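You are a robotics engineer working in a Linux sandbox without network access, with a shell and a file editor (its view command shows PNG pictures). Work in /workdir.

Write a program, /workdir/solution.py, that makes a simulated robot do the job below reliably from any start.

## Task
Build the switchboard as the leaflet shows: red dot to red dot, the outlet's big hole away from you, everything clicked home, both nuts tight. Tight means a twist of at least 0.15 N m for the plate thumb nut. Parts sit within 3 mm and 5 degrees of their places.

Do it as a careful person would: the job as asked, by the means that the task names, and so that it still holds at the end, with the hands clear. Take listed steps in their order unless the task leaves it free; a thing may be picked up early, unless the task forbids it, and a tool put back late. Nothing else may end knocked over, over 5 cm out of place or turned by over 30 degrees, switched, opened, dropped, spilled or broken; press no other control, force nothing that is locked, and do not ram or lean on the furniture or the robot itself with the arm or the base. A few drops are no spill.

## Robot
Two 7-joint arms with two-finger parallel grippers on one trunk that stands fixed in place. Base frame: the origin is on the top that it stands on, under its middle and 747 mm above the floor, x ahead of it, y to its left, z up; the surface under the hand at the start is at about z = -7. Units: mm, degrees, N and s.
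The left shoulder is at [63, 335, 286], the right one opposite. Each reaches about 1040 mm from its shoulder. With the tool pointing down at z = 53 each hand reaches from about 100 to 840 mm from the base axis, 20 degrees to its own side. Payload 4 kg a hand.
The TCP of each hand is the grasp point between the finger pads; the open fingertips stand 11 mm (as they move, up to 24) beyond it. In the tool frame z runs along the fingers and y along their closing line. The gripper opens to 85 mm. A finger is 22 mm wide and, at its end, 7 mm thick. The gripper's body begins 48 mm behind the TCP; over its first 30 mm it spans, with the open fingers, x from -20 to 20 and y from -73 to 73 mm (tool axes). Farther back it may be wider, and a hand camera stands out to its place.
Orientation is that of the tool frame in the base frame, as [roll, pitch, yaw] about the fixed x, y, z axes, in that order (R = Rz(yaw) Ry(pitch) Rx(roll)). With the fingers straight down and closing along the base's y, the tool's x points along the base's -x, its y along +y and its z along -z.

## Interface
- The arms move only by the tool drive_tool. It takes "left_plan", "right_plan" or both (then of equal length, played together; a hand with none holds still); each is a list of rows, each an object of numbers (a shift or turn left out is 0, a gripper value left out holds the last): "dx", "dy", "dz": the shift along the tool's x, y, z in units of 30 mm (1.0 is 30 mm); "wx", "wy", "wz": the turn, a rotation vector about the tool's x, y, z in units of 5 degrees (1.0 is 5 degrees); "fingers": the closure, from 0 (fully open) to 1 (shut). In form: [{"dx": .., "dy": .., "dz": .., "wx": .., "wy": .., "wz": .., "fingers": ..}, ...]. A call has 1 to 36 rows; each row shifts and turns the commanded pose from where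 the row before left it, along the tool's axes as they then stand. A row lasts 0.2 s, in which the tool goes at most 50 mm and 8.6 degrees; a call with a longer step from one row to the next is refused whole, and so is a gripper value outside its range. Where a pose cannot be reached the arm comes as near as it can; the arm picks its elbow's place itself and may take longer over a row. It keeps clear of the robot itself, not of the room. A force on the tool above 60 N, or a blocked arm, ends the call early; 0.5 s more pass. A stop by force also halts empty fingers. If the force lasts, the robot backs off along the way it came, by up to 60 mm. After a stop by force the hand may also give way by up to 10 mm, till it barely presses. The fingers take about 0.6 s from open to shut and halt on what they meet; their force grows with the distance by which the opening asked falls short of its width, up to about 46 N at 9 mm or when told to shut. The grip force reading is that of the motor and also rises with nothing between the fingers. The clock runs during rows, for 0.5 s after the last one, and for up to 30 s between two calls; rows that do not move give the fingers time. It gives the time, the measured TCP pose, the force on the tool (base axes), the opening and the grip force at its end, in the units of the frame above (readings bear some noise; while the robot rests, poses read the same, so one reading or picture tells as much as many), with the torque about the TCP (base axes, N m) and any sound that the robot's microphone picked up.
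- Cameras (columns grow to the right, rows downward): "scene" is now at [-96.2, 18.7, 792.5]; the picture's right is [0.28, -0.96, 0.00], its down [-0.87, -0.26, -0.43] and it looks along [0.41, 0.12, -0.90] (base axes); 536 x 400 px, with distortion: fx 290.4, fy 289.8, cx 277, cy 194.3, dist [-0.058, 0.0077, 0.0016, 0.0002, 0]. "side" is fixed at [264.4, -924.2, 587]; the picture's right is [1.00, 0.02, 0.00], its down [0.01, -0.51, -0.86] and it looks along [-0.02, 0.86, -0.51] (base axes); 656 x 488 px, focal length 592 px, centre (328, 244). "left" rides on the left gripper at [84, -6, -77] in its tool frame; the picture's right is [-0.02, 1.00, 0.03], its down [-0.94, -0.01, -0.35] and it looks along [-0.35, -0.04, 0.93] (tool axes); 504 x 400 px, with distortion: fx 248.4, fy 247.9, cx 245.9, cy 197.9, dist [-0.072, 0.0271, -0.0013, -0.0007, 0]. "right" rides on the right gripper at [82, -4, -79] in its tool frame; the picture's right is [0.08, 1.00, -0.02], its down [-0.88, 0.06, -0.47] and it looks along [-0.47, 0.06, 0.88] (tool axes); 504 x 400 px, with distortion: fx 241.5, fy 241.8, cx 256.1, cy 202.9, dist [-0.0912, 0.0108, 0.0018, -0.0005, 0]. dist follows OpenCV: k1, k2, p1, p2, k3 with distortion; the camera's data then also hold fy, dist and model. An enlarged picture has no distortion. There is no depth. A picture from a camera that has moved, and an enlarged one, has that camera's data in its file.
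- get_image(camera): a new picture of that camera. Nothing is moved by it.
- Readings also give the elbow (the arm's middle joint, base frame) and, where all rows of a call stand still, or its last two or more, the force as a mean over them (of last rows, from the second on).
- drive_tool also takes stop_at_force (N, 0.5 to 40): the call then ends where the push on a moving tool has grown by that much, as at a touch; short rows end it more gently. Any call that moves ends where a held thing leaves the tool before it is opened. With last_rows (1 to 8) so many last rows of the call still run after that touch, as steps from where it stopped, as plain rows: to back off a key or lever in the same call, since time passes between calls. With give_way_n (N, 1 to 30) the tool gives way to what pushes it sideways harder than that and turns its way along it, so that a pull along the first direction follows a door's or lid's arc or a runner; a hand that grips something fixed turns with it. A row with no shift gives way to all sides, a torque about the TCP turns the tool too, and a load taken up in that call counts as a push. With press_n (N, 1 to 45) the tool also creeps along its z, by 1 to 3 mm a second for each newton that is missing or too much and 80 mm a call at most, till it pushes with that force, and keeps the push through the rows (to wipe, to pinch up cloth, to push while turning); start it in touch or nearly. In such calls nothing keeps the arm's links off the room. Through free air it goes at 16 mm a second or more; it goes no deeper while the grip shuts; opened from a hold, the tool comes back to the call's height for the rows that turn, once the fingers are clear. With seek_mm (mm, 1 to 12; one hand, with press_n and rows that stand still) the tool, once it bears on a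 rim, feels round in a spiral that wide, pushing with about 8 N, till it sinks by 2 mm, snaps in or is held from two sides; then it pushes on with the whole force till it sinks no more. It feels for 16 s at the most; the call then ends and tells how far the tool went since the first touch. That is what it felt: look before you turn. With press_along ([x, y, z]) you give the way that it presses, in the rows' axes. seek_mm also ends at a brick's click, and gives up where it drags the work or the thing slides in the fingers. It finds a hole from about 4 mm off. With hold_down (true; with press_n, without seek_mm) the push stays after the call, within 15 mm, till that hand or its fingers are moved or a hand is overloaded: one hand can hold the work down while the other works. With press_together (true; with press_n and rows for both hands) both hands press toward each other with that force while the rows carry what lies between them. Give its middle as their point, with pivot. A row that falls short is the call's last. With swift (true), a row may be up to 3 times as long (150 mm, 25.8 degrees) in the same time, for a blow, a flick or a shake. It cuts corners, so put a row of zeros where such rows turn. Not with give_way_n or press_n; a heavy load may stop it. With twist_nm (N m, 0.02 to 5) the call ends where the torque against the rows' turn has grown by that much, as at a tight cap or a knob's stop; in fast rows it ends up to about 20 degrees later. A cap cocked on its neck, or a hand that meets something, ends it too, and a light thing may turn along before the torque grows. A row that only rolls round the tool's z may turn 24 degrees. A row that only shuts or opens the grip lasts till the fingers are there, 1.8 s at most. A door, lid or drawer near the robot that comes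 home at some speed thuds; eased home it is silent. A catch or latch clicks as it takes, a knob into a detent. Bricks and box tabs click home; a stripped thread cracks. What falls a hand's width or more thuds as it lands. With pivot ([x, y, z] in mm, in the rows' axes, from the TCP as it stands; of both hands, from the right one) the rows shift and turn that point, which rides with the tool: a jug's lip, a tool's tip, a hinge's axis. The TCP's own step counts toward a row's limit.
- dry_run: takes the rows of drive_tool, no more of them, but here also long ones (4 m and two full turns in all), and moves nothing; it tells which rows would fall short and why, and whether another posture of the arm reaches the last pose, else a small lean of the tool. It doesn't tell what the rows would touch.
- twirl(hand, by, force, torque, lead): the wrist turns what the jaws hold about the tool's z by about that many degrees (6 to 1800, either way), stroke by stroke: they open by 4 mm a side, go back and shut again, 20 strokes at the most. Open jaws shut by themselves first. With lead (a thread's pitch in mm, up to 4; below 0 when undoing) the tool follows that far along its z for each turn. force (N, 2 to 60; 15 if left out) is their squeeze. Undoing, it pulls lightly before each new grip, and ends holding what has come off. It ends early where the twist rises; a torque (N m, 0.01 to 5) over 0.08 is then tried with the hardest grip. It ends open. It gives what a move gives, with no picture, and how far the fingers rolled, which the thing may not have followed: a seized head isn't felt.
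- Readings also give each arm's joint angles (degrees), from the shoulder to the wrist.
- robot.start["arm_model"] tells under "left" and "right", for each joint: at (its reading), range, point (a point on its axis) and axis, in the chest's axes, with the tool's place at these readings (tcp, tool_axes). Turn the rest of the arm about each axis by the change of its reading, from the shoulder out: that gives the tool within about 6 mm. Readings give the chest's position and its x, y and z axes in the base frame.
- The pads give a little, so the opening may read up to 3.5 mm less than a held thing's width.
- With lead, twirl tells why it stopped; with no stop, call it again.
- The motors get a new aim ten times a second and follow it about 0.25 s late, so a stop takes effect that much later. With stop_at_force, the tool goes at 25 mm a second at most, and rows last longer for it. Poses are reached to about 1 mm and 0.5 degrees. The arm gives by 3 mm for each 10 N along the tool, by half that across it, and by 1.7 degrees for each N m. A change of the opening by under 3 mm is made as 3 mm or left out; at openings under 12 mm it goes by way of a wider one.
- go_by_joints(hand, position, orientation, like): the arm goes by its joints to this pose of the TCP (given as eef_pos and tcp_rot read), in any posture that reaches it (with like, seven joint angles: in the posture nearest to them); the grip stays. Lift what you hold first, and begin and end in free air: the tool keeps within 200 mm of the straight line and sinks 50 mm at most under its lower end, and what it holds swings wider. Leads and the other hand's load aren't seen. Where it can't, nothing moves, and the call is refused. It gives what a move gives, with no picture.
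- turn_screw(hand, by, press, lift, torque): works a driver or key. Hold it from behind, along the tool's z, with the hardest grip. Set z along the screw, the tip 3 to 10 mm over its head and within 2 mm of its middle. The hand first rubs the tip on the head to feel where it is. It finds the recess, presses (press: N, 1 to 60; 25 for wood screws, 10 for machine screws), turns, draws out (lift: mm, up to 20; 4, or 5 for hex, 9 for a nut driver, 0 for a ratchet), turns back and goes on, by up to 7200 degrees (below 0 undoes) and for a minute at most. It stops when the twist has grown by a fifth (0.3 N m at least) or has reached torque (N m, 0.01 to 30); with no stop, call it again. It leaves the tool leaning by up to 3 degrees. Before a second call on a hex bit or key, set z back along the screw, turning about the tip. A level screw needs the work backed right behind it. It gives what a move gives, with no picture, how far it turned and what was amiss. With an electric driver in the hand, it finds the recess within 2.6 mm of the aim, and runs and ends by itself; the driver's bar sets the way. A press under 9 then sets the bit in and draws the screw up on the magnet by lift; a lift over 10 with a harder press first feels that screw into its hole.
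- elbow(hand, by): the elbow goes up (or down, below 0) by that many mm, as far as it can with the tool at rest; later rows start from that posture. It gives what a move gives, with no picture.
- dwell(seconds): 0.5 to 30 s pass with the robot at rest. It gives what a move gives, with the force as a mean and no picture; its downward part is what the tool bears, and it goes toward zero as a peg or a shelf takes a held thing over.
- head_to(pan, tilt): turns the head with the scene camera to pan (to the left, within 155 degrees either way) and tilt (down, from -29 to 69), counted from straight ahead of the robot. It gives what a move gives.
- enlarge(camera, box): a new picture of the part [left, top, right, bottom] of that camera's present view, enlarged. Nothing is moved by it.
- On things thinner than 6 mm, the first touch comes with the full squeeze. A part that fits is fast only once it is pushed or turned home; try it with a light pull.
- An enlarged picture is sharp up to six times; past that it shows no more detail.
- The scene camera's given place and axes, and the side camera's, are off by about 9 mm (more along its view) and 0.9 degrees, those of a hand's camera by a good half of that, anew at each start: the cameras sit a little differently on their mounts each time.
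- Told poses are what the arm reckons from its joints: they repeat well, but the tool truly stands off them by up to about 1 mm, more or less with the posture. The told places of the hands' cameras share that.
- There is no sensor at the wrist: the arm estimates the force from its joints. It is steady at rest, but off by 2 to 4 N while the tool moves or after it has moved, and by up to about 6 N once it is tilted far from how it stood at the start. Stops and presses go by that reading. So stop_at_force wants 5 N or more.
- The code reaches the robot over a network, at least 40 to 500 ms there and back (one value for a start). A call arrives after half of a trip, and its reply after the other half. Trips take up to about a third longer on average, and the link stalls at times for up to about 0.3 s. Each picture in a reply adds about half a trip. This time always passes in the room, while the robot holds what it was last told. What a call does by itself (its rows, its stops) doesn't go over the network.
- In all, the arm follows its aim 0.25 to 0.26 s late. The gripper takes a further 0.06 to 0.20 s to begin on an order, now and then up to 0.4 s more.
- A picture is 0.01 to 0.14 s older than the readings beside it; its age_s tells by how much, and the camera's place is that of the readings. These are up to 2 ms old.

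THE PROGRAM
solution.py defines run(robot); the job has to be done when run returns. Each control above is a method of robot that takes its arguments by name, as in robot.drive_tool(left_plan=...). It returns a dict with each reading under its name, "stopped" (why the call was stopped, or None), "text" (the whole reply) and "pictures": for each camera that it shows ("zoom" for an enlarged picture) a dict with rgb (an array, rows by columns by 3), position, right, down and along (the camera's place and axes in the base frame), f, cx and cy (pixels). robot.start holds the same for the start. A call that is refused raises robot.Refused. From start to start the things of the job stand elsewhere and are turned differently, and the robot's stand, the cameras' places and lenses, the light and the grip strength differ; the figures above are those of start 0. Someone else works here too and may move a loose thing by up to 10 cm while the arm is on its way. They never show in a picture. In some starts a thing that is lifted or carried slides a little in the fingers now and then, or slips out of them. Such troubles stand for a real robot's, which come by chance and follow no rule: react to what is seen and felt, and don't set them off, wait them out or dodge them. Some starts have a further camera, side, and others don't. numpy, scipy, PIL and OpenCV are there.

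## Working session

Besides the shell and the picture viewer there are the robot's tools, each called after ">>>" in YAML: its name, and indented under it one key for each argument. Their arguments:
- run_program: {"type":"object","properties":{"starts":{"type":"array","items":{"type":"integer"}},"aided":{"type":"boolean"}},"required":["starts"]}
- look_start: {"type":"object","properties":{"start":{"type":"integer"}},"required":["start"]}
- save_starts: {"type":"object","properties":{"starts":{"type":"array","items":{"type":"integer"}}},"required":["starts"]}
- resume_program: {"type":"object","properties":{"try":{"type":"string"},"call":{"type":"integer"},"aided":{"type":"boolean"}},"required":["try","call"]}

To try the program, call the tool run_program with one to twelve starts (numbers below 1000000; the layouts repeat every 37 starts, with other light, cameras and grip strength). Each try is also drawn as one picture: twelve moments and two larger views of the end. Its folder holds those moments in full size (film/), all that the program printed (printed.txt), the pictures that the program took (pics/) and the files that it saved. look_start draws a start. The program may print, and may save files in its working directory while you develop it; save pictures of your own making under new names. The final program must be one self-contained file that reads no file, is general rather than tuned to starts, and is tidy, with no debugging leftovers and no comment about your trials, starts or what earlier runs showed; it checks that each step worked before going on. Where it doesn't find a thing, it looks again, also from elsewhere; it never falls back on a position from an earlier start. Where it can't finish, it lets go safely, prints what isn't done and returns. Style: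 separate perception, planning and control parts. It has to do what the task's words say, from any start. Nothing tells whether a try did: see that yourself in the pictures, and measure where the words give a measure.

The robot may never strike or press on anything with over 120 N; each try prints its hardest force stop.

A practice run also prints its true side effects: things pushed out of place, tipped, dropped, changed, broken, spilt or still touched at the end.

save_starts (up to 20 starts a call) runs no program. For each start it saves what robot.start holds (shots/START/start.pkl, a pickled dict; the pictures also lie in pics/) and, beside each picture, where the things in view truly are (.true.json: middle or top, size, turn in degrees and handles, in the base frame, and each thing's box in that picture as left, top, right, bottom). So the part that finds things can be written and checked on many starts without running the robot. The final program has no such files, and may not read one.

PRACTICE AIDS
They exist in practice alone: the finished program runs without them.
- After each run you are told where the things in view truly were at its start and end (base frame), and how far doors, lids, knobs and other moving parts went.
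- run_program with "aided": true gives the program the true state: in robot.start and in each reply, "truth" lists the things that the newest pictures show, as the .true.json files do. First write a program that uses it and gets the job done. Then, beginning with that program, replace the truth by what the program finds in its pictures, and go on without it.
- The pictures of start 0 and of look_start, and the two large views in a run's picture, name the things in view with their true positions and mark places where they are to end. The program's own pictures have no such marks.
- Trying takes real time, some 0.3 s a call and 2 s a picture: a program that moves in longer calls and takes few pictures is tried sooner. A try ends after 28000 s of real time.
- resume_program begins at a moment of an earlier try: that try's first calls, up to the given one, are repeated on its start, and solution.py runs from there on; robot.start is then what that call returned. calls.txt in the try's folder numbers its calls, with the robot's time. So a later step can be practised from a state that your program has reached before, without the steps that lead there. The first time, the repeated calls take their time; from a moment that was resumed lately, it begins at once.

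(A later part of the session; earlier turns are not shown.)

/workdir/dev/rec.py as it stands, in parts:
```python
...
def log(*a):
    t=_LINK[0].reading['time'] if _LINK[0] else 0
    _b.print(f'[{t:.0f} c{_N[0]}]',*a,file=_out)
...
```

```bash
cd /workdir && cat src/n_plan.py src/p_arm.py src/q_look.py dev/rec.py dev/data.py dev/t16.py
```

```text
# The leans about the fingers' closing line at which a part may be taken, with their costs.
LEANS = {0: 0, 11: 2, -11: 2, 21: 4, -21: 4, 30: 7, -28: 5, -33: 7, 45: 9, 57: 9, 62: 7, 66: 9}
PAD = 11.0


class Grasp:
    """A way to hold a part: `pose` is the tool's, `within` the part's pose in the tool frame."""

    def __init__(self, kind, pose, within, width, cost):
        self.kind, self.pose, self.within, self.width, self.cost = kind, pose, within, width, cost
        self.opening = min(width + 20, 85)

    def raise_by(self, height):
        raised = shift(z=height) @ self.pose
        self.pose, self.within = raised, inverse(raised) @ self.pose @ self.within

    @property
    def suits_seat(self):
        """Whether the part can be fitted as it is held."""
        tool = inverse(self.within)
        tips = apply(tool, [(x, 0, tip_reach(self.width)) for x in (-PAD, PAD)])
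        most_lean = 8 if self.kind.name == "nut" else 33
        return (abs(tool[1, 1]) > 0.97 and angle_between(tool[:3, 2], -UP) < most_lean
                and min(self.kind.lowest - 1.3, 0.8) < tips[:, 2].min() < self.kind.grip_middle[2] + 2.5)


def same_poses(part):
    """The poses that all describe a part as it lies."""
    up = part.pose[2, :3]
    angles = part.kind.turns or (range(0, 360, 20) if abs(up[2]) > 0.9 else [heading(up)])
    return [part.pose @ turn(z=angle) for angle in angles]


def grasps(part):
    """All ways to take a part, each as deep as its support, its seat and a quarter turn allow."""
    kind = part.kind
    axes = {1: 0} if kind.long or kind.turns is None else {1: 0, 0: 1, 2: 15}
    offsets = (0, 25, -25, 50, -50, 80, -80) if kind.long else (0,)
    leans = {**LEANS, 4: 6, -4: 6, 7: 12, -7: 12} if kind.name == "nut" else LEANS
    for pose, axis, side, lean, offset in itertools.product(same_poses(part), axes, (1, -1), leans, offsets):
        closing = side * np.eye(3)[axis]
        slant = abs(closing @ pose[2, :3])
        if slant > 0.7 or (kind.long and abs(lean) > 25):
            continue
        up = unit(pose[2, :3] - closing * (closing @ pose[2, :3]))
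        tool = np.eye(4)
        tool[:3, :3] = np.column_stack([np.cross(up, closing), closing, -up]) @ turn(y=lean)[:3, :3]
        middle, size = (kind.middle, kind.size) if axis == 2 else (kind.grip_middle, kind.grip_size)
        tip = middle + 6 * tool[:3, 2] + [offset, 0, 0]
        normals = [up, np.sign(lean) * np.cross(closing, up)] if abs(lean) > 25 else [up]
        limits = [(normal, np.min(kind.corners @ normal) + 2) for normal in normals]
        if up[2] > 0.8 and abs(lean) <= 30:
            limits = [(UP, kind.lowest)]
            tip[0] += 2.5 * kind.in_row  # keeps the pads off the module that was fitted before
        for normal, level in limits:
            tip += normal * max(level - normal @ tip + PAD * abs(normal @ tool[:3, 0]), 0)
        tool[:3, 3] = tip - tip_reach(size[axis]) * tool[:3, 2]
        cost = leans[lean] + axes[axis] + abs(offset) / 12 + 15 * slant
        yield Grasp(kind, pose @ tool, inverse(tool), size[axis], cost)


def clear_grasps(room, part):
    """The grasps for which the hand has room, if need be less open or a little higher."""
    clear = []
    for width, group in itertools.groupby(sorted(grasps(part), key=lambda g: g.width), lambda g: g.width):
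        group = list(group)
        poses = np.array([grasp.pose for grasp in group])
        openings = np.minimum(width + np.array([20, 13, 7]), 85)
        shut = np.minimum(room.finger_room(poses, width) - 1.0, room.hand_room(poses, width))
        lacks = -np.array([np.minimum(room.finger_room(poses, opening) - 1.0, room.hand_room(poses, opening))
                           for opening in openings]).clip(max=np.minimum(shut, 0))
        costs = np.where(lacks < (3 if part.kind.long else 5), 2 * lacks + [[0], [1.5], [5]], np.inf)
        for grasp, lack, cost in zip(group, lacks.T, costs.T):
            if cost.min() < np.inf:
                grasp.opening, grasp.cost = openings[cost.argmin()], grasp.cost + cost.min()
                grasp.raise_by(lack[cost.argmin()])
                clear.append(grasp)
    return clear


def reach_costs(arm, poses, above=50.0):
    """Postures for tool poses, and what it costs to be there and somewhat higher."""
    postures, strain = arm.model.postures(poses)
    return postures, 0.12 * np.maximum(strain, arm.model.postures(shift(z=above) @ poses)[1])


def turns_to_go(poses):
    """Quarter turns that a part needs to stand upright."""
    return np.rint(angle_between(poses[..., :3, 2], UP) / 90)


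Move = collections.namedtuple("Move", "cost arm grasp place final")


class Planner:
    """Finds the next move of a part toward its seat: straight there, or by way of a free spot on the table."""

    def __init__(self, crew, part, seat):
        self.crew, self.part, self.seat, self.kind = crew, part, seat, part.kind
        self.room = Room(crew.scene, part)

    def moves(self):
        """The moves that bring the part on, the best first."""
        choice = clear_grasps(self.room, self.part)
        yield from self._fitting_moves(choice)[:5]
        found = 0
        for move in self._table_moves(choice):
            if found < 8 and self._leads_on(move):
                found += 1
                yield move

    def _picks(self, choice):
        """For each arm the grasps that it reaches, with postures and costs."""
        for arm in self.crew.arms if choice else ():
            postures, costs = reach_costs(arm, np.array([grasp.pose for grasp in choice]))
            costs += [grasp.cost for grasp in choice] + 0.3 * arm.model.effort(arm.joints, postures)
            order = np.argsort(costs)[:np.isfinite(costs).sum()]
            if len(order):
                yield arm, [choice[i] for i in order], postures[order], costs[order] + (arm is not self.crew.working)

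    def _fitting_moves(self, choice):
        moves = []
        for arm, held, postures, costs in self._picks([grasp for grasp in choice if grasp.suits_seat]):
            for angle in (0,) if self.kind.turns else (45,) if self.kind.name == "nut" else (-30, 0, 30):
                place = self.seat @ turn(z=angle)
                goals = place @ inverse(np.array([grasp.within for grasp in held]))
                ends, more = reach_costs(arm, goals)
                more += 0.5 * arm.model.effort(postures, ends)
                if self.kind.name == "nut":
                    more += 0.1 * np.maximum(-40 - ends[:, 6], 0)  # leaves the wrist room to screw
                fits = np.isfinite(more) & (self.room.hand_room(goals, held[0].width + 10) > 0)
                moves += [Move(costs[i] + more[i], arm, held[i], place, True) for i in np.flatnonzero(fits)]
        return sorted(moves, key=lambda move: move.cost)

    def _table_moves(self, choice):
        moves = []
        for arm, held, postures, costs in self._picks(choice):
            options = [(cost + 25 * turns_to_go(lying), grasp, posture, lying)
                       for grasp, posture, cost in zip(held, postures, costs) for lying in ways_to_lie(grasp)]
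            options.sort(key=lambda option: option[0])
            for _, group in itertools.groupby(options, lambda option: turns_to_go(option[3])):
                for cost, grasp, posture, lying in itertools.islice(group, 4):
                    moves += [Move(cost + more, arm, grasp, place, False)
                              for more, place in self.spots(arm, grasp, posture, lying)]
        return sorted(moves, key=lambda move: move.cost)[:80]

    def _leads_on(self, move):
        """Whether the part can be fitted, or turned further, from where a move leaves it."""
        choice = clear_grasps(self.room, Part(self.kind, move.place))
        if turns_to_go(move.place) == 0:
            return bool(self._fitting_moves(choice))
        return any(turns_to_go(lying) < turns_to_go(move.place) and cost < 14
                   for _, held, _, costs in self._picks(choice)
                   for grasp, cost in zip(held, costs) for lying in ways_to_lie(grasp))

    def _free_points(self):
        """Free points of the table, with a cost for being cramped or unhandy for an arm that reaches the seat."""
        scene = self.crew.scene
        space = Plan.depth_in((self.room.heights < scene.level + 1) & Plan.grown(scene.top, -40))[::12, ::12]
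        points, space = Plan.points(scene.level)[::12, ::12][space > 34], space[space > 34]
        unhandy = []
        for arm in self.crew.arms:
            distance, to_seat = (norm((place - arm.model.shoulder)[..., :2]) for place in (points, self.seat[:3, 3]))
            unhandy.append(0.06 * np.maximum(np.abs(distance - 450) - 130, 0) + 0.1 * max(abs(to_seat - 465) - 215, 0))
        return points, np.min(unhandy, axis=0) + 0.1 * np.maximum(75 - space, 0)

    def spots(self, arm, grasp, posture, lying):
        """A few good poses, well apart and with their costs, at which a held part can be laid down so."""
        points, costs = self._free_points
        yaws = np.outer(np.arange(0, 360, 20), UP)
        places = turns(np.tile(yaws, (len(points), 1)), np.repeat(points, len(yaws), axis=0)) @ lying
        goals = places @ inverse(grasp.within)
        ends, more = reach_costs(arm, goals, 30.0)
        costs = np.repeat(costs, len(yaws)) + more + arm.model.effort(posture, ends)
        costs += norm(goals[:, :3, 3] - grasp.pose[:3, 3]) / 150
        spots = []
        order = np.argsort(costs)[:np.isfinite(costs).sum()]
        for chunk in np.array_split(order, len(order) // 150 + 1) if len(order) else ():
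            fits = ((self.room.hand_room(goals[chunk], grasp.opening) > 0)
                    & (self.room.finger_room(goals[chunk], grasp.opening, 6) > -0.5)
                    & (self.room.headroom(apply(places[chunk], self.kind.skin), 12).min(axis=-1) > -1.5))
            for i in chunk[fits]:
                if all(max(np.divide(gap(places[i], place), (120, 70))) > 1 for _, place in spots):
                    spots.append((costs[i], places[i]))
                if len(spots) == 4:
                    return spots
        return spots


def ways_to_lie(grasp):
    """Poses over the origin in which a held part can be laid on a level top without the hand touching it."""
    kind, poses = grasp.kind, []
    for face in (np.eye(4), turn(y=90), turn(y=-90), turn(x=90), turn(x=-90), turn(x=180)):
        tool = face @ inverse(grasp.within)
        if abs(tool[2, 1]) < 0.3 and -36 < np.degrees(np.arctan2(tool[2, 0], -tool[2, 2])) < 68:
            lying = face @ shift(*-kind.middle)
            poses.append(shift(z=-apply(lying, kind.corners)[:, 2].min()) @ lying)
    return poses


# =============================================================================
# Control
# =============================================================================

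class Link:
    """The robot and its latest readings."""

    def __init__(self, robot):
        self.robot, self.reading = robot, dict(robot.start)

    def call(self, control, **arguments):
        try:
            reply = getattr(self.robot, control)(**arguments)
        except self.robot.Refused as refusal:
            raise Trouble(f"{control} was refused: {refusal}") from None
        self.reading.update(reply)
        return reply


def rows_between(poses):
    """The rows of drive_tool that lead through these poses."""
    rows = []
    for before, after in zip(poses, poses[1:]):
        step = inverse(before) @ after
        values = np.append(step[:3, 3] / 30, turn_of(step) / 5)
        rows.append(dict(zip(("dx", "dy", "dz", "wx", "wy", "wz"), values.tolist())))
    return rows


class Arm:
    """One arm with its gripper and camera. `aim` is the pose that it was last told."""

    MOST_ROWS = 36

    def __init__(self, link, name):
        self.link, self.name = link, name
        self.side = 1 if name == "left" else -1
        self.model = ArmModel(link.reading["arm_model"][name], shift(*link.reading["chest position"]))
        self.lens = View(link.call("get_image", camera=name)["pictures"][name])
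        self.lens.pose = inverse(self.pose) @ self.lens.told
        self.correction = np.eye(4)
        self.palette = None
        self.aim = self.pose
        self.load = None

    def read(self, what):
        return np.array(self.link.reading[f"{self.name}_{what}"], float)

    @property
    def pose(self):
        pose = shift(*self.read("eef_pos"))
        pose[:3, :3] = Rotation.from_euler("xyz", self.read("tcp_rot"), degrees=True).as_matrix()
        return pose

    @property
    def joints(self):
        return self.read("joint angles")

    @property
    def width(self):
        return float(self.read("width"))

    def photograph(self, point=None, span=None):
        """An undistorted view: all that the camera sees, or span mm about a point."""
        size = self.lens.size
        middle = half = size / 2
        if point is not None:
            local = apply(self.lens.pose @ inverse(self.pose @ self.lens.pose @ self.correction), point)
            half = half * np.clip(span * self.lens.focal[0] / self.lens.depth(local) / size[1], 1 / 6, 1)
            middle = np.clip(self.lens.project(local), half, size - half)
        box = np.rint([*(middle - half), *(middle + half)]).astype(int).tolist()
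        picture = self.link.call("enlarge", camera=self.name, box=box)["pictures"]["zoom"]
        view = View(picture, self.correction, self.palette)
        view.cover(self.pose, finger_shape(round(self.width), 1.0 if self.load else 3.0))
        if self.palette:
            view.cover(np.eye(4), TRUNK + SHOULDERS)
        return view

    def drive(self, rows, **options):
        reply = self.link.call("drive_tool", **{f"{self.name}_plan": rows}, **options)
        if self.load and self.width < self.load.width - 5:
            self.aim = self.pose
            raise Dropped(f"the {self.load.part.kind.name} slipped from the {self.name} hand")
        return reply

    def can_follow(self, poses):
        stride = len(poses) // (self.MOST_ROWS - 8) + 1
        rows = rows_between([self.aim, *poses[:-7:stride], *poses[-7:]])
        try:
            reply = self.link.call("dry_run", **{f"{self.name}_plan": rows})
        except Trouble:
            return False
        return f"{self.name} hand would fall short" not in reply

    def move(self, *poses, step=45.0):
        """Goes through the poses in free air, at most step mm in a row."""
        path = subdivide([self.aim, *poses], step, 8.3)
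        rows = rows_between(path + path[-1:])
        for first in range(0, len(rows), self.MOST_ROWS):
            reply = self.drive(rows[first:first + self.MOST_ROWS])
            if reply["stopped"]:
                self.aim = self.pose
                raise Trouble(f"the {self.name} arm stopped: {reply['stopped']}")
        self.arrive(path[-1])

    def arrive(self, goal):
        distance, angle = gap(self.pose, goal)
        self.aim = goal if distance < 1.5 and angle < 0.8 else self.pose
        if distance > 12 or angle > 4:
            raise Trouble(f"the {self.name} hand ended {distance:.0f} mm and {angle:.0f} degrees short")

    def travel(self, goal, room, then=()):
        """Goes to a pose, clear of the room, if it can go on from there through the poses `then`."""
        for way in routes(self, room, goal):
            if self.can_follow([*way, *then]):
                self.move(*way)
                return True
        return False

    def feel(self, goal, step=2.0, force=5.0):
        """Goes toward a pose till it meets something, and tells whether it did."""
        start = self.aim
        step = max(step, gap(start, goal)[0] / (self.MOST_ROWS - 2))
        path = subdivide([start, goal], step, 2.0)
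        reply = self.drive(rows_between(path + path[-1:]), stop_at_force=force)
        if not reply["stopped"]:
            self.arrive(goal)
            return False
        way = goal[:3, 3] - start[:3, 3]
        self.aim = blend(start, goal, way @ (self.pose[:3, 3] - start[:3, 3]) / (way @ way))
        return True

    def press(self, force, rows=6, **options):
        """Presses straight down, and tells whether something snapped."""
        along = (-UP @ self.aim[:3, :3]).tolist()
        reply = self.drive([{"dx": 0.0}] * rows, press_n=force, press_along=along, **options)
        self.aim = self.pose
        return "snap" in str(reply.get("heard"))

    def set_fingers(self, width):
        self.drive([{"fingers": float(np.clip(1 - width / 85, 0, 1))}, {"dx": 0.0}])

    def swing(self, start, end):
        """Goes round the column from one bearing to another, high over the table."""
        bearings = np.linspace(start, end, int(abs(end - start) / 6.5) + 2)
        self.move(*(sweep_pose(self, bearing) for bearing in bearings[1:]))

    def take_posture(self, pose):
        """Goes by the joints to the easiest posture at a pose."""
        angles = Rotation.from_matrix(pose[:3, :3]).as_euler("xyz", degrees=True)
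        self.link.call("go_by_joints", hand=self.name, position=pose[:3, 3].tolist(),
                       orientation=angles.tolist(), like=self.model.postures(pose[None])[0][0].tolist())
        self.arrive(pose)


class Crew:
    """Both arms. One works at a time, while the other waits out at its own side."""

    PARKING = 90

    def __init__(self, robot):
        link = Link(robot)
        self.arms = [Arm(link, name) for name in HANDS]
        self.scene = None
        self.working = None

    def unfold(self):
        """Brings the arms from any posture to where they wait."""
        for arm in self.arms:
            arm.move(shift(z=max(400 - arm.aim[2, 3], 0)) @ arm.aim)
            arm.set_fingers(85)
        for arm in sorted(self.arms, key=lambda arm: arm.side * arm.aim[1, 3]):
            arm.take_posture(sweep_pose(arm, 20, 400))
            arm.swing(20, self.PARKING)

    def engage(self, arm):
        """Makes room for an arm, or for none."""
        if self.working not in (arm, None):
            self.park(self.working)
        self.working = arm
        return arm

    def park(self, arm):
        goal = sweep_pose(arm, self.PARKING)
        if not arm.travel(goal, Room(self.scene)):
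            arm.take_posture(shift(z=max(330 - arm.aim[2, 3], 0)) @ arm.aim)
            arm.take_posture(goal)

    def by_ease(self, point):
        """The arms, first the one that gets to a point more easily."""
        def cost(arm):
            distance = norm((point - arm.model.shoulder)[:2])
            return max(distance - 480, 0) + 0.5 * max(250 - distance, 0) + 70 * (arm is not self.working)

        return sorted(self.arms, key=cost)


class Lookout:
    """Moves the hands' cameras about to find and measure things."""

    def __init__(self, crew):
        self.crew = crew

    @property
    def scene(self):
        return self.crew.scene

    def sweep(self, arm, offset=0):
        """Wide views from an arc about the arm's column."""
        self.crew.engage(None)
        views, bearing = [], Crew.PARKING
        for stop in np.linspace(115, -60, 9) + offset:
            arm.swing(bearing, stop)
            views.append(arm.photograph())
            bearing = stop
        self.crew.working = arm
        if not arm.palette:
            arm.swing(bearing, Crew.PARKING)
            self.crew.working, arm.palette = None, Palette(views)
            for view in views:
                view.palette = arm.palette
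                view.cover(np.eye(4), TRUNK + SHOULDERS)
        return views

    def visit(self, arm, room, poses, target, span):
        """A view of the target from the first of these poses that the arm gets to, or None."""
        if len(poses):
            self.crew.engage(arm)
        for pose in poses[:40:4]:
            if arm.travel(pose, room):
                return arm.photograph(target, span)
        return None

    def look_at(self, target, span, earlier=(), without=None, arms=None):
        """A view of span mm about a target, from another direction than the earlier ones."""
        room = Room(self.scene, without)
        for arm in arms or self.crew.by_ease(target):
            poses = Viewpoints(arm, room, target, (max(200, 0.7 * span), 340)).unlike(earlier, target)
            view = self.visit(arm, room, poses, target, span)
            if view:
                return view
        raise Trouble("no hand finds a view of the place")

    def calibrate(self, arm, room):
        """Finds how the arm's camera truly sits, from the lettering on the board."""
        box = self.scene.box
        label = box.pose @ shift(-3 * PITCH, LETTERING_Y, -BOX_HEIGHT)
        if norm(label[:3, 3] - arm.model.shoulder) > 680:
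            label = max(label, box.pose @ shift(3.8 * PITCH, LETTERING_Y, -BOX_HEIGHT),
                        key=lambda pose: arm.side * pose[1, 3])
        target = label[:3, 3]
        choice = Viewpoints(arm, room, target + 8 * UP, (150, 350), 32)
        views = [self.visit(arm, room, choice.unlike([], target), target, 150)]
        for count in (11, 16, 22):
            while len(views) < count and views[-1]:
                views.append(self.visit(arm, room, choice.most_varied(views), target, 150))
            if not views[-1]:
                break
            correction, height, error = calibrate_camera(views, label)
            log('calib', arm.name, len(choice.poses), correction[:3, 3], turn_of(correction), height, error)
            if error < 0.9:
                arm.correction = correction
                return height
        raise Trouble(f"the {arm.name} camera couldn't be calibrated")


# ---- development only: log and record views
import sys as _sys, pickle as _pickle, time as _time, builtins as _b
_out=open('out.txt','w',buffering=1); np.set_printoptions(suppress=True,precision=1,linewidth=200)
_LINK=[None];_VIEWS=open('views.pkl','wb');_N=[0]
def log(*a):
    t=_LINK[0].reading['time'] if _LINK[0] else 0
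    _b.print(f'[{t:.0f} c{_N[0]}]',*a,file=_out)
_call=Link.call
def _c(self,control,**k):
    _LINK[0]=self;_N[0]+=1
    r=_call(self,control,**k);self.last=r
    return r
Link.call=_c
_photo=Arm.photograph
def _p(self,*a,**k):
    v=_photo(self,*a,**k);v.id=_N[0];r=self.link.last
    cv2.imwrite(f'v{v.id:04d}.png',v.rgb[...,::-1],[cv2.IMWRITE_PNG_COMPRESSION,1])
    f=_sys._getframe(1);tag=[]
    while f and len(tag)<4: tag.append(f.f_code.co_name);f=f.f_back
    _pickle.dump(dict(id=v.id,arm=self.name,tag=tag,pic={k:x for k,x in r['pictures']['zoom'].items() if k!='rgb'},tool=self.pose,width=self.width,correction=self.correction,args=a,truth=r.get('truth'),time=self.link.reading['time']),_VIEWS);_VIEWS.flush()
    return v
Arm.photograph=_p
_move=Arm.move
def _m(self,*a,**k):
    try: _move(self,*a,**k)
    finally: log(' mv',self.name,len(a),self.pose[:3,3],'err',self.pose[:3,3]-a[-1][:3,3],'%.1f'%gap(self.pose,a[-1])[1],self.joints.astype(int),self.model.postures(a[-1][None])[0][0].astype(int))
Arm.move=_m
_cf=Arm.can_follow
def _f(self,poses):
    r=_cf(self,poses)
    if not r: log(' NOFOLLOW',self.name,len(poses),poses[-1][:3,3],str(self.link.last.get(f'{self.name} hand would fall short'))[:200])
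    return r
Arm.can_follow=_f
import sys,pickle,time; sys.path.insert(0,'/workdir/tmp'); sys.path.insert(0,'/workdir/dev')
from lib import *
np.set_printoptions(precision=2,suppress=True,linewidth=200)
def load(run):
    L={}
    for l in pickle.load(open(f'/workdir/runs/{run}/log.pkl','rb')):
        if l['name']:
            l['pic']['rgb']=cv2.imread(f"/workdir/runs/{run}/my_{l['name']}.png")[...,::-1].copy(); L[l['name']]=l
    return L
def draw(o,pose,scale=1.0):
    im=o.view.rgb[...,::-1].copy()
    for p,f,w in zip(o.pixels(pose,scale),o.found,o.weight):
        cv2.circle(im,tuple(np.rint(p*16).astype(int)),16,(0,255,0) if norm(p-f)<1.5 and w>0.15 else (0,0,255),-1,cv2.LINE_AA,4)
    return im
def sheet(ims,cols,out='/workdir/tmp/m.png',scale=1.0):
    h=max(i.shape[0] for i in ims);w=max(i.shape[1] for i in ims)
    M=np.zeros((h*((len(ims)+cols-1)//cols),w*cols,3),np.uint8)
    for k,i in enumerate(ims): M[k//cols*h:k//cols*h+i.shape[0],k%cols*w:k%cols*w+i.shape[1]]=i
    cv2.imwrite(out,cv2.resize(M,None,fx=scale,fy=scale,interpolation=cv2.INTER_AREA))
def measure(views,build,dims,pose,reaches=(3,2,1.5,1,0.8,0.6),scale=1.0,view_sigma=0.3):
    """multi view fit of pose, dims and small per-view camera shifts"""
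    names=list(dims);d0=np.array([dims[n] for n in names],float)
    x=np.concatenate([np.zeros(6),d0,np.zeros(3*len(views))]);base=[v.pose.copy() for v in views];n=len(names)
    def unpack(x):
        for i,v in enumerate(views): v.pose=shift(*x[6+n+3*i:9+n+3*i])@base[i]
        return pose@shift(*x[:3])@turn(*x[3:6]),[s.scaled(scale) for s in build(**dict(zip(names,x[6:6+n])))]
    for reach in reaches:
        P,S=unpack(x);O=[Outline(v,P,S) for v in views]
        for o in O:o.search(P,reach)
        def res(x):
            P,S=unpack(x);out=[];off=np.cumsum([0]+[len(s.core) for s in S]);C=np.vstack([s.core for s in S])
            for o in O:
                i,a,b=o.rows[:,6:9].astype(int).T;t=o.rows[:,9:]
                o.rows[:,:3]=C[off[i]+a]*(1-t)+C[off[i]+b]*t
                e=o.errors(P);c=reach/4
                out.append(np.sqrt(o.weight)*e/np.sqrt(1+(e/c)**2))
            return np.concatenate(out+[(x[6:6+n]-d0)*0.05,x[6+n:]*0.3/view_sigma])
        x=least_squares(res,x,max_nfev=12).x;res(x)
    P,S=unpack(x)
    return P,dict(zip(names,x[6:6+n].round(2).tolist())),O,x[6+n:].reshape(-1,3)
def views(run,pick=lambda r:True):
    out=[];f=open(f'/workdir/runs/{run}/views.pkl','rb')
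    while True:
        try: r=pickle.load(f)
        except EOFError: break
        if not pick(r): continue
        r['pic']['rgb']=cv2.imread(f"/workdir/runs/{run}/v{r['id']:04d}.png")[...,::-1].copy()
        v=View(r['pic'],r.get('joints'));v.pose=r['pose'] if 'pose' in r else v.told@r['correction'];v.cover(r['tool'],finger_shape(round(r['width']),3.0));v.rec=r;v.id=r['id'];out.append(v)
    return out
def with_palette(V,n=10):
    for h in HANDS:
        W=[v for v in V if v.rec['arm']==h];p=Palette(W[:n])
        for v in W: v.palette=p
    for v in V: v.cover(np.eye(4),TRUNK+SHOULDERS)
    return V
from data import *
from tab import truth
NAME={'fuse module':'fuse','indicator module':'indicator','outlet module':'outlet','switch module':'switch','bell push module':'bell push','fan regulator module':'regulator','fuse carrier':'carrier','regulator cap':'cap','plate thumb nut':'nut','module grid':'grid','face plate':'plate'}
def setup(s):
    V=views(f'017_start{s}')
    for h in HANDS:
        W=[v for v in V if v.rec['arm']==h];C=W[-1].rec['correction']
        if s==3 and h=='right': C=shift(.7,4.9,2.7)@turn(-.2,.4,.4)
        for v in W: v.pose=v.told@C
    with_palette(V,9);T=truth(s)
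    E=[v for v in V if 'ends_box' in v.rec['tag']];z=E[0].rec['args'][0][2]-26
    P=Plan([v for v in V if 'sweep' in v.rec['tag']],z-46);K=make_kinds(1.0)
    a,b=E[0].rec['args'][0],E[-1].rec['args'][0];B=shift(*((a+b)/2-[0,0,26]))@turn(z=heading(a-b))
    return V,T,E,P,B
if __name__=='__main__':
  for s in map(int,sys.argv[1:]):
    V,T,E,P,B=setup(s);k=[t for t in T if t['name']=='module grid'][0]['size'][0]/369;K=make_kinds(k)
    lev=np.median([t['foot_top_z'][0] for t in T]);G={}
    for v in V:
        if v.rec['tag'][2:4]==['inspect','run']: G.setdefault(tuple(v.rec['args'][0]),[]).append(v)
    ims=[];R=[];print('start',s,k)
    for p,W in G.items():
        t0=time.time();r=recognise(W[:2],[x for x in K.values() if not x.long],np.array([*p[:2],lev]));m=apply(r.pose,r.kind.middle)
        t=min(T,key=lambda t:norm(m-t['centre']));ok=norm(m-t['centre'])<20
        print(f"{r.kind.name:10s} {NAME[t['name']] if ok else '-':10s} m {r.match:.2f} s {r.support:.2f} {time.time()-t0:.1f}s",(m-t['centre']).round(1) if ok else '',round(angle_between(r.pose[:3,2],UP)))
        if ok: R.append((r.kind.name,r.pose,[v.id for v in W]))
        for v in W[:2]:
            o=Outline(v,r.pose,r.kind.solids);o.search(r.pose,0.8);ims.append(draw(o,r.pose)[30:-30,80:-80])
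        for v in W: v.__dict__.pop('colours',0);v.__dict__.pop('opponent',0)
    sheet(ims,8,scale=0.65);pickle.dump(R,open(f'tmp/rec{s}.pkl','wb'))
```

View /workdir/start0/pics/000_scene.png

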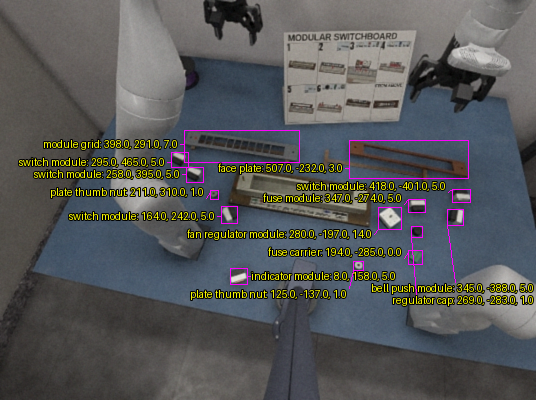

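```bash
cd /workdir && tail -n 75 solution.py; cat dev/t17.py dev/t15.py dev/tab.py; ls runs/017_start2 | head -20; head -c 1500 runs/017_start2/calls.txt; free -m
```

```text
            log('calib', arm.name, len(choice.poses), correction[:3, 3], turn_of(correction), height, error)
            if error < 0.9:
                arm.correction = correction
                return height
        raise Trouble(f"the {arm.name} camera couldn't be calibrated")


# ---- development only: log and record views
import sys as _sys, pickle as _pickle, time as _time, builtins as _b
_out=open('out.txt','w',buffering=1); np.set_printoptions(suppress=True,precision=1,linewidth=200)
_LINK=[None];_VIEWS=open('views.pkl','wb');_N=[0]
def log(*a):
    t=_LINK[0].reading['time'] if _LINK[0] else 0
    _b.print(f'[{t:.0f} c{_N[0]}]',*a,file=_out)
_call=Link.call
def _c(self,control,**k):
    _LINK[0]=self;_N[0]+=1
    r=_call(self,control,**k);self.last=r
    return r
Link.call=_c
_photo=Arm.photograph
def _p(self,*a,**k):
    v=_photo(self,*a,**k);v.id=_N[0];r=self.link.last
    cv2.imwrite(f'v{v.id:04d}.png',v.rgb[...,::-1],[cv2.IMWRITE_PNG_COMPRESSION,1])
    f=_sys._getframe(1);tag=[]
    while f and len(tag)<4: tag.append(f.f_code.co_name);f=f.f_back
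    _pickle.dump(dict(id=v.id,arm=self.name,tag=tag,pic={k:x for k,x in r['pictures']['zoom'].items() if k!='rgb'},tool=self.pose,width=self.width,correction=self.correction,args=a,truth=r.get('truth'),time=self.link.reading['time']),_VIEWS);_VIEWS.flush()
    return v
Arm.photograph=_p
_move=Arm.move
def _m(self,*a,**k):
    try: _move(self,*a,**k)
    finally: log(' mv',self.name,len(a),self.pose[:3,3],'err',self.pose[:3,3]-a[-1][:3,3],'%.1f'%gap(self.pose,a[-1])[1],self.joints.astype(int),self.model.postures(a[-1][None])[0][0].astype(int))
Arm.move=_m
_cf=Arm.can_follow
def _f(self,poses):
    r=_cf(self,poses)
    if not r: log(' NOFOLLOW',self.name,len(poses),poses[-1][:3,3],str(self.link.last.get(f'{self.name} hand would fall short'))[:200])
    return r
Arm.can_follow=_f
def run(robot):
    crew=Crew(robot);look=Lookout(crew);crew.unfold()
    _pickle.dump({k:v for k,v in robot.start.items() if k!='pictures'},open('start.pkl','wb'))
    V={a:look.sweep(a) for a in crew.arms};views=sum(V.values(),[])
    plan=Plan(views,-5.0);K=make_kinds(1.04);sc,B=plan.locate(K['box']);log('box',sc,B[:3,3])
    crew.scene=Scene(plan,K,Part(make_kinds(1.0)['box'],shift(z=41)@B));room=Room(crew.scene)
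    zs=[]
    for a in crew.arms:
        try: zs.append(look.calibrate(a,room))
        except Trouble as e: print(e)
        for v in V[a]: v.pose=v.told@a.correction
    plan=Plan(views,np.mean(zs)-12);sc,B=plan.locate(K['box']);B=shift(z=np.mean(zs)+34)@B
    crew.scene=sce=Scene(plan,K,Part(K['box'],B))
    def inspect(P,span,n=2,**k):
        W=[]
        try:
            for i in range(n): W.append(look.look_at(P,span,W,**k))
        except Trouble as e: print(e,P)
    def ends_box():
        for e in (1,-1): inspect(apply(B,[e*165,0,26]),170)
    ends_box()
    def ends_long(p):
        for e in (1,-1): inspect(apply(p.pose,[e*140,0,12]),130)
    for n in ('grid','plate'):
        sc,G=plan.locate(K[n],sce.parts);sce.parts.append(Part(K[n],shift(z=plan.level+6)@G))
    sce.furniture=plan.furniture(sce.parts)
    for p in sce.parts[1:]: ends_long(p)
    m=(plan.other>0.35)&Plan.grown(plan.top,-20)&(sce.furniture<plan.level+12)
    for p in sce.parts: m&=~Plan.footprint(p.corners)
    d=Plan.depth_in(m);pts=[]
    while d.max()>=6 and len(pts)<18:
        P=Plan.points(plan.level+12)[np.unravel_index(d.argmax(),d.shape)];log('blob',P,d.max());pts.append(P)
        d[norm(Plan.points(P[2])-P)<d.max()+18]=0
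    for P in sorted(pts,key=lambda p:p[1]): inspect(P,85,3)
    print(len(pts),'blobs',_time.process_time())
from t16 import *
ST={};DIM={}
def mod(face):
    return lambda hw,hl,hh,bw,bl,bh,**k:[block(bw,bl,(-bh,0),'dark',.8),block(hw,hl,(0,hh),'white',.8),face(hh,**k)]
base=dict(hw=23.1,hl=40.3,hh=14.1,bw=19.2,bl=34.1,bh=16.1)
def rock(c): return mod(lambda H,w,y0,y1,z0,z1:Solid([(x,y,H+z) for x in (-w/2,w/2) for y,z in ((y0,-1),(y1+.5,-1),(y1,z1),(y0,z0))],c)),dict(base,w=17.5,y0=-16.2,y1=16,z0=0,z1=4.5)
M={'switch':rock('white'),'bell push':rock('blue'),'indicator':(mod(lambda H,w,l,h:block(w,l,(H-2,H+h),'red',.8)),dict(base,w=15,l=26,h=3)),
'carrier':(lambda hw,hl,hh,bw,bl,bh:[block(hw,hl,(0,hh),'green',1.2),block(bw,bl,(-bh,0),'green',0.6)],dict(hw=15.2,hl=31,hh=10,bw=12,bl=28.2,bh=12.1))}
for s in (2,3,8,9,14,0,4):
    V,T,E,P,B=setup(s);k=[t for t in T if t['name']=='module grid'][0]['size'][0]/369;K=make_kinds(k);V={v.id:v for v in V}
    t=time.time();F=Fit(E,make_kinds(1.0)['box'].solids,B,(20,10,3,0,0,3),(16,10,6,3,1.5,0.8),B,0.08)
    print(s,'box',F.pose[:3,3],round(F.scale,4),round(k,4),round(F.support,2),'level',round(F.pose[2,3]-46.4*F.scale,1),np.median([t['foot_top_z'][0] for t in T]),round(time.time()-t,1))
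    R=pickle.load(open(f'tmp/rec{s}.pkl','rb'))+[('box',F.pose,[v.id for v in E])]
    L=[v for v in V.values() if 'ends_long' in v.rec['tag']];known=[Part(K['box'],F.pose)]
    for n,W in (('grid',L[:4]),('plate',L[4:])):
        sc,G=P.locate(K[n],known);p=Part(K[n],shift(z=P.level+6)@G);t=time.time()
        for v in W: v.others=[(F.pose,K['box'].solids)]
        r=measure_long_part(W,p);p.pose=r.pose
        if n=='grid': p.pose=red_dot_first(W,p)
        tt=[t for t in T if NAME[t['name']]==n][0]
        print('  ',n,round(sc,2),f'm {r.match:.2f} s {r.support:.2f}',p.middle-tt['centre'],round(wrap(heading(p.pose[:3,0])-tt['yaw']),1),round(angle_between(p.pose[:3,2],UP),1),tt['tilt'],round(time.time()-t,1))
        R.append((n,p.pose,[v.id for v in W]))
    for n,pose,ids in R:
        W=[V[i] for i in ids]
        for v in W:
            v.others=[];e=Evidence(v);c,d,nr=first_hits(v,[(pose,K[n].solids)],e.pixels);lab=(COLOURS.searchsorted(c)*2+(nr[:,2]>.75)).reshape(e.shape)
            for l in np.unique(lab):
                m=ndimage.binary_erosion(lab==l)&v.clear[::3,::3]
                if m.sum()>8: ST.setdefault((COLOURS[l//2],l%2),[]).append(np.array([np.percentile(a[::3,::3][m],np.arange(5,100,10)) for a in (v.colours.light,v.colours.blue,v.colours.green,v.colours.table)]).T)
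        if n in M and len(DIM.get(n,[]))<7: DIM.setdefault(n,[]).append(list(measure(W,*M[n],pose,(1.5,1,.6),k,0.4)[1].values()))
        for v in W: v.__dict__.pop('colours',0);v.__dict__.pop('opponent',0)
for n,d in DIM.items(): print(n,dict(zip(M[n][1],np.median(d,0).round(2).tolist())),np.std(d,0))
for k,a in sorted(ST.items()): print(k[0],k[1],len(a),*np.percentile(np.vstack(a),[2,15,50,85,98],axis=0).T[:3],np.vstack(a)[:,3].mean().round(2))
from data import *
import re,os,warnings;warnings.simplefilter('ignore')
if not os.path.exists('tmp/tr.pkl'):
  D={}
  for s in (0,2,3,4,6,8,9,14):
    S=with_palette(views(f'017_start{s}',lambda r:'sweep' in r['tag']),9);sc,B=Plan(S,-5).locate(make_kinds(1.04)['box'])
    J={int(m[1])+1:np.array(m[2].split(),float) for m in re.finditer(r'c(\d+)\]  mv.*?err \[.*?\] \S+ \[(.*?)\]',open(f'runs/017_start{s}/out.txt').read())}
    st=pickle.load(open(f'runs/017_start{s}/start.pkl','rb'))
    for h in HANDS:
        V=views(f'017_start{s}',lambda r:r['arm']==h and 'calibrate' in r['tag'])
        lab=B.copy();lab[:3,3]=V[0].rec['args'][0]
        C,z,e=calibrate_camera(V,lab);lab[2,3]=z;T=track_lettering(V,C,lab)
        D[s,h]=dict(told=np.array([v.told for v in V]),flat=np.array([(t-v.centre)/v.focal for v,t in zip(V,T)]),q=np.array([J[v.id] for v in V]),z=z,m=ArmModel(st['arm_model'][h],shift(*st['chest position'])),C=C)
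  pickle.dump(D,open('tmp/tr.pkl','wb'))
D=pickle.load(open('tmp/tr.pkl','rb'))
for k,d in D.items():
    m=d['m'];F0=inverse(m.forward(d['q']));out=''
    for mode in ('none','joint','focal','both'):
        def res(x):
            dq=x[7:14]*(mode in('joint','both'));f=x[14]*(mode in('focal','both'))
            P=m.forward(d['q']+dq)@F0@d['told']@shift(*x[:3])@turn(*x[3:6])
            r=np.concatenate([d['flat']*(1+f/100),np.ones_like(d['flat'][...,:1])],-1)@P[:,:3,:3].transpose(0,2,1)
            p=P[:,None,:3,3]+r*(x[6]-P[:,None,2:3,3])/r[...,2:]
            return np.concatenate([np.nan_to_num(p-np.nanmean(p,0))[...,:2].ravel(),x[:6]*[.03,.03,.03,.3,.3,.3],x[7:14]*1,x[14:]*.1])
        x=least_squares(res,np.r_[np.zeros(6),d['z'],np.zeros(8)]).x;e=res(x)[:-14]
        out+=f' {mode} {np.sqrt(np.mean(e[e!=0]**2)):.2f}'
        if mode=='none': x0=x
        if mode=='joint': out+=f' {x[8:13]} d{x[:3]-x0[:3]} z {x[6]:.1f}'
    print(k,out,round(x[14],2))
import json,glob,pickle,sys
import numpy as np
from PIL import Image, ImageDraw
def truth(s):
    T={}
    for f in glob.glob(f'shots/{s}/pics/*.true.json'):
        for t in json.load(open(f))['things']:
            T[(t['name'],tuple(t['centre']))]=t
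    return list(T.values())
if __name__=='__main__':
    im=Image.new('RGB',(1500,900),'white');d=ImageDraw.Draw(im)
    for s in range(20):
        T=truth(s)
        g=[t for t in T if t['name']=='module grid'][0];p=[t for t in T if t['name']=='face plate'][0]
        print(s,len(T),'side' if glob.glob(f'shots/{s}/pics/*side.png') else '-','grid',g['centre'],g['size'],g['yaw'],g['tilt'],g['foot_top_z'],'plate',p['centre'],p['yaw'],p['tilt'],p['foot_top_z'])
        print('    ',' '.join(f"{t['name'][:6]}:{t['tilt']}" for t in T if t not in (g,p)), set(k for t in T for k in t)-{'name','centre','size','yaw','tilt','foot_top_z','box'}, T[4]['foot_top_z'][0])
        for t in T:
            x,y=750-t['centre'][1],750-t['centre'][0]
            c={'module grid':'gray','face plate':'brown','fuse carrier':'green','regulator cap':'black','plate thumb nut':'orange','outlet module':'blue','fan regulator module':'blue'}.get(t['name'],'red')
            d.ellipse([x-4,y-4,x+4,y+4],fill=c); d.text((x+5,y-5),str(s),fill='black')
    for k in range(-700,800,100):
        d.line([750-k,0,750-k,900],fill=(200,200,200)); d.text((750-k,5),str(k),fill='black')
        d.line([0,750-k,1500,750-k],fill=(200,200,200)); d.text((5,750-k),str(k),fill='black')
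    for y in (330,-330): d.ellipse([750-y-46,750-60-46,750-y+46,750-60+46],outline='black')
    im.save('tmp/m.png')
calls.txt
film
film.png
out.txt
pics
printed.txt
solution.py
start.pkl
v0012.png
v0014.png
v0016.png
v0018.png
v0020.png
v0022.png
v0024.png
v0026.png
v0028.png
v0031.png
v0033.png
v0035.png
1 0.1 s get_image
2 0.2 s get_image
3 1.7 s drive_tool
4 2.7 s drive_tool
5 4.1 s drive_tool
6 5.1 s drive_tool
7 16.9 s go_by_joints
8 20.3 s drive_tool
9 23.6 s go_by_joints
10 27.0 s drive_tool
11 28.8 s drive_tool
12 28.9 s enlarge
13 30.5 s drive_tool
14 30.7 s enlarge
15 32.6 s drive_tool
16 32.7 s enlarge
17 34.5 s drive_tool
18 34.6 s enlarge
19 36.4 s drive_tool
20 36.5 s enlarge
21 38.2 s drive_tool
22 38.3 s enlarge
23 40.0 s drive_tool
24 40.1 s enlarge
25 41.8 s drive_tool
26 41.9 s enlarge
27 43.5 s drive_tool
28 43.6 s enlarge
29 49.3 s drive_tool
30 51.2 s drive_tool
31 51.3 s enlarge
32 53.1 s drive_tool
33 53.2 s enlarge
34 55.0 s drive_tool
35 55.1 s enlarge
36 56.7 s drive_tool
37 56.8 s enlarge
38 58.5 s drive_tool
39 58.6 s enlarge
40 60.3 s drive_tool
41 60.4 s enlarge
42 62.1 s drive_tool
43 62.2 s enlarge
44 64.0 s drive_tool
45 64.1 s enlarge
46 65.8 s drive_tool
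47 65.9 s enlarge
48 71.7 s drive_tool
49 76.6 s dry_run
50 80.8 s drive_tool
51 80.9 s enlarge
52 81.1 s dry_run
53 88.9 s drive_tool
54 89.0 s enlarge
55 89.2 s dry_run
56 93.0 s drive_tool
57 93.1 s enlarge
58 93.3 s dry_run
59 96.5 s drive_tool
60 96.6 s enlarge
61 96.8 s dry_run
62 104.6 s drive_tool
63 106.4 s drive_tool
64 106.6 s enlarge
65 106.8 s dry_run
66 111.0 s drive_tool
67 111.1 s enlarge
68 111.2 s dry_run
69 115.5 s drive_tool
70 115.6 s enlarge
71 115.8 s dry_run
72 122.0 s drive_tool
73 122.1 s enlarge
74 122.2 s dry_run
75 126.0 s drive_tool
76 126.2 s enlarge
77 126.4 s               total        used        free      shared  buff/cache   available
Mem:            3984         351        3637          13         217        3633
Swap:              0           0           0
```

```bash
cd /workdir && export OMP_NUM_THREADS=1 OPENBLAS_NUM_THREADS=1 && cat > mk.sh <<'E'
#!/bin/bash
# offline library
cd /workdir
( cat src/[a-z]_*.py; echo; echo "def log(*a): print('   ',*a)" ) > tmp/lib.py
E
chmod +x mk.sh && ./mk.sh && (time python dev/t16.py 2 9) 2>&1 | tail -60
```

```text
start 2 1.021680216802168
fuse       fuse       m 0.78 s 0.91 0.9s [ 0.5 -0.5  0.2] 90
carrier    carrier    m 0.78 s 0.79 0.8s [ 0.9 -0.5 -0.1] 86
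switch     switch     m 0.76 s 0.96 0.8s [ 0.4 -0.   0.3] 89
bell push  bell push  m 0.70 s 0.87 0.8s [ 0.8 -0.4  0.2] 90
regulator  regulator  m 0.80 s 0.99 1.0s [ 0.9  0.2 -0.5] 0
switch     -          m 0.47 s 0.06 0.9s  90
nut        -          m 0.84 s 0.42 0.9s  93
nut        -          m -0.47 s 0.00 0.9s  90
switch     -          m 0.53 s 0.03 0.9s  90
switch     -          m 0.17 s 0.02 0.9s  90
switch     switch     m 0.76 s 0.98 0.8s [0.3 0.1 0.4] 90
outlet     outlet     m 0.81 s 1.00 0.9s [ 1.2  0.2 -0. ] 1
switch     switch     m 0.77 s 0.96 0.9s [ 0.1  0.1 -0.1] 90
nut        -          m 0.35 s 0.06 1.0s  90
switch     switch     m 0.78 s 0.92 0.9s [ 0.5 -0.1  0.1] 90
switch     switch     m 0.78 s 0.93 0.9s [ 0.9 -0.3 -0. ] 91
indicator  indicator  m 0.77 s 0.98 0.8s [ 0.4 -0.5 -0.1] 90
start 9 0.940379403794038
switch     switch     m 0.78 s 0.96 0.9s [-1.  -0.6 -0.3] 90
switch     switch     m 0.76 s 0.97 0.8s [-1.  -0.6 -0.2] 90
regulator  regulator  m 0.80 s 1.00 1.0s [-1.  -0.9 -0.4] 0
regulator  -          m 0.56 s 0.09 0.9s  86
switch     -          m 0.57 s 0.13 1.0s  0
nut        nut        m 0.63 s 0.62 1.0s [-0.7 -0.6  0.7] 4
switch     -          m 0.57 s 0.18 0.9s  89
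switch     -          m 0.45 s 0.09 0.9s  90
indicator  indicator  m 0.79 s 0.95 0.9s [-0.7 -0.4 -0.7] 90
carrier    carrier    m 0.77 s 0.98 0.8s [-0.7 -0.9 -0.8] 83
fuse       fuse       m 0.70 s 0.88 0.9s [-0.8 -1.3 -1.1] 90
switch     switch     m 0.72 s 0.97 0.9s [ 0.1 -1.4 -0.6] 90
outlet     outlet     m 0.83 s 1.00 0.9s [ 0.2  0.2 -0. ] 0
switch     switch     m 0.76 s 0.95 0.8s [-0.3  0.3 -1. ] 92
bell push  bell push  m 0.75 s 0.86 0.8s [-0.6  0.2 -0.7] 91
cap        cap        m 0.78 s 0.82 0.9s [-0.2 -0.2  0.3] 1
switch     switch     m 0.80 s 0.93 0.8s [-0.8 -0.  -1.2] 87

real	0m38.196s
user	0m37.778s
sys	0m0.473s
```

```bash
cd /workdir && export OMP_NUM_THREADS=1 OPENBLAS_NUM_THREADS=1 && (python dev/t16.py 0 4 14 > tmp/a.txt 2>&1 &  python dev/t16.py 3 8 > tmp/b.txt 2>&1; wait); cat tmp/a.txt tmp/b.txt | grep -v "^switch     switch"
```

```text
start 0 1.0
bell push  bell push  m 0.70 s 0.94 0.8s [ 0.5 -0.2 -0.7] 89
carrier    -          m 0.00 s 0.00 0.4s  90
start 4 1.037940379403794
cap        cap        m 0.72 s 0.93 0.9s [-0.9  0.6 -0.4] 3
start 14 1.002710027100271
nut        nut        m 0.64 s 0.63 1.0s [-0.4 -0.1  0.5] 5
carrier    carrier    m 0.80 s 0.95 0.8s [-0.5  0.6  0.2] 85
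fuse       fuse       m 0.80 s 0.95 0.9s [0.3 0.2 1. ] 91
indicator  indicator  m 0.74 s 0.98 0.8s [-0.5  0.4  0.6] 90
regulator  regulator  m 0.81 s 0.94 1.0s [-0.4 -0.4  0.3] 0
nut        nut        m 0.55 s 0.62 0.9s [-0.5 -1.   0.3] 3
outlet     outlet     m 0.83 s 1.00 0.9s [-0.2 -0.4  0.3] 0
cap        cap        m 0.66 s 0.78 0.9s [ 1.1 -1.  -0.6] 3
nut        -          m 0.00 s 0.00 0.9s  0
regulator  -          m 0.48 s 0.40 0.9s  90
bell push  bell push  m 0.74 s 0.80 0.8s [0.3 0.3 0.2] 92
start 3 1.051490514905149
bell push  bell push  m 0.74 s 0.92 0.9s [-0.3  1.3  1.1] 90
outlet     outlet     m 0.79 s 1.00 1.0s [-0.9  1.5  0.6] 1
nut        nut        m 0.67 s 0.53 1.0s [-0.   2.1  0.5] 2
cap        cap        m 0.69 s 0.84 1.0s [-0.4  1.   0.8] 2
fuse       fuse       m 0.75 s 0.88 0.9s [-1.1  0.9  1.3] 90
nut        -          m 0.41 s 0.14 0.9s  1
regulator  -          m 0.46 s 0.27 0.9s  86
regulator  -          m 0.39 s 0.25 1.0s  83
switch     -          m 0.61 s 0.27 0.9s  90
nut        nut        m 0.66 s 0.64 1.0s [-0.6  0.9  1. ] 4
carrier    carrier    m 0.73 s 0.87 0.8s [-0.6  0.5  1.6] 89
indicator  indicator  m 0.79 s 0.86 0.8s [-0.2 -0.2  0. ] 90
regulator  regulator  m 0.79 s 0.99 1.0s [ 0.1  0.2 -0.3] 0
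start 8 1.070460704607046
regulator  -          m 0.32 s 0.12 0.9s  90
nut        -          m -0.19 s 0.00 1.0s  90
indicator  indicator  m 0.65 s 0.93 0.9s [ 0.5 -0.1 -0.6] 90
fuse       fuse       m 0.69 s 0.86 0.9s [ 0.   0.  -0.6] 90
cap        cap        m 0.74 s 0.75 1.0s [ 0.6 -0.2 -1.2] 4
carrier    carrier    m 0.82 s 0.99 0.8s [1.1 0.  0.2] 81
nut        nut        m 0.59 s 0.54 1.0s [-0.7 -0.4 -0.6] 2
nut        nut        m 0.63 s 0.60 1.0s [-0.6 -0.3 -0.3] 4
outlet     outlet     m 0.79 s 1.00 1.0s [0.2 0.2 0. ] 0
regulator  regulator  m 0.75 s 0.95 0.9s [0.7 0.  0.4] 0
switch     -          m 0.64 s 0.22 0.9s  90
bell push  bell push  m 0.69 s 0.92 0.8s [ 0.   0.3 -1. ] 90
nut        -          m 0.09 s 0.07 1.0s  90
```

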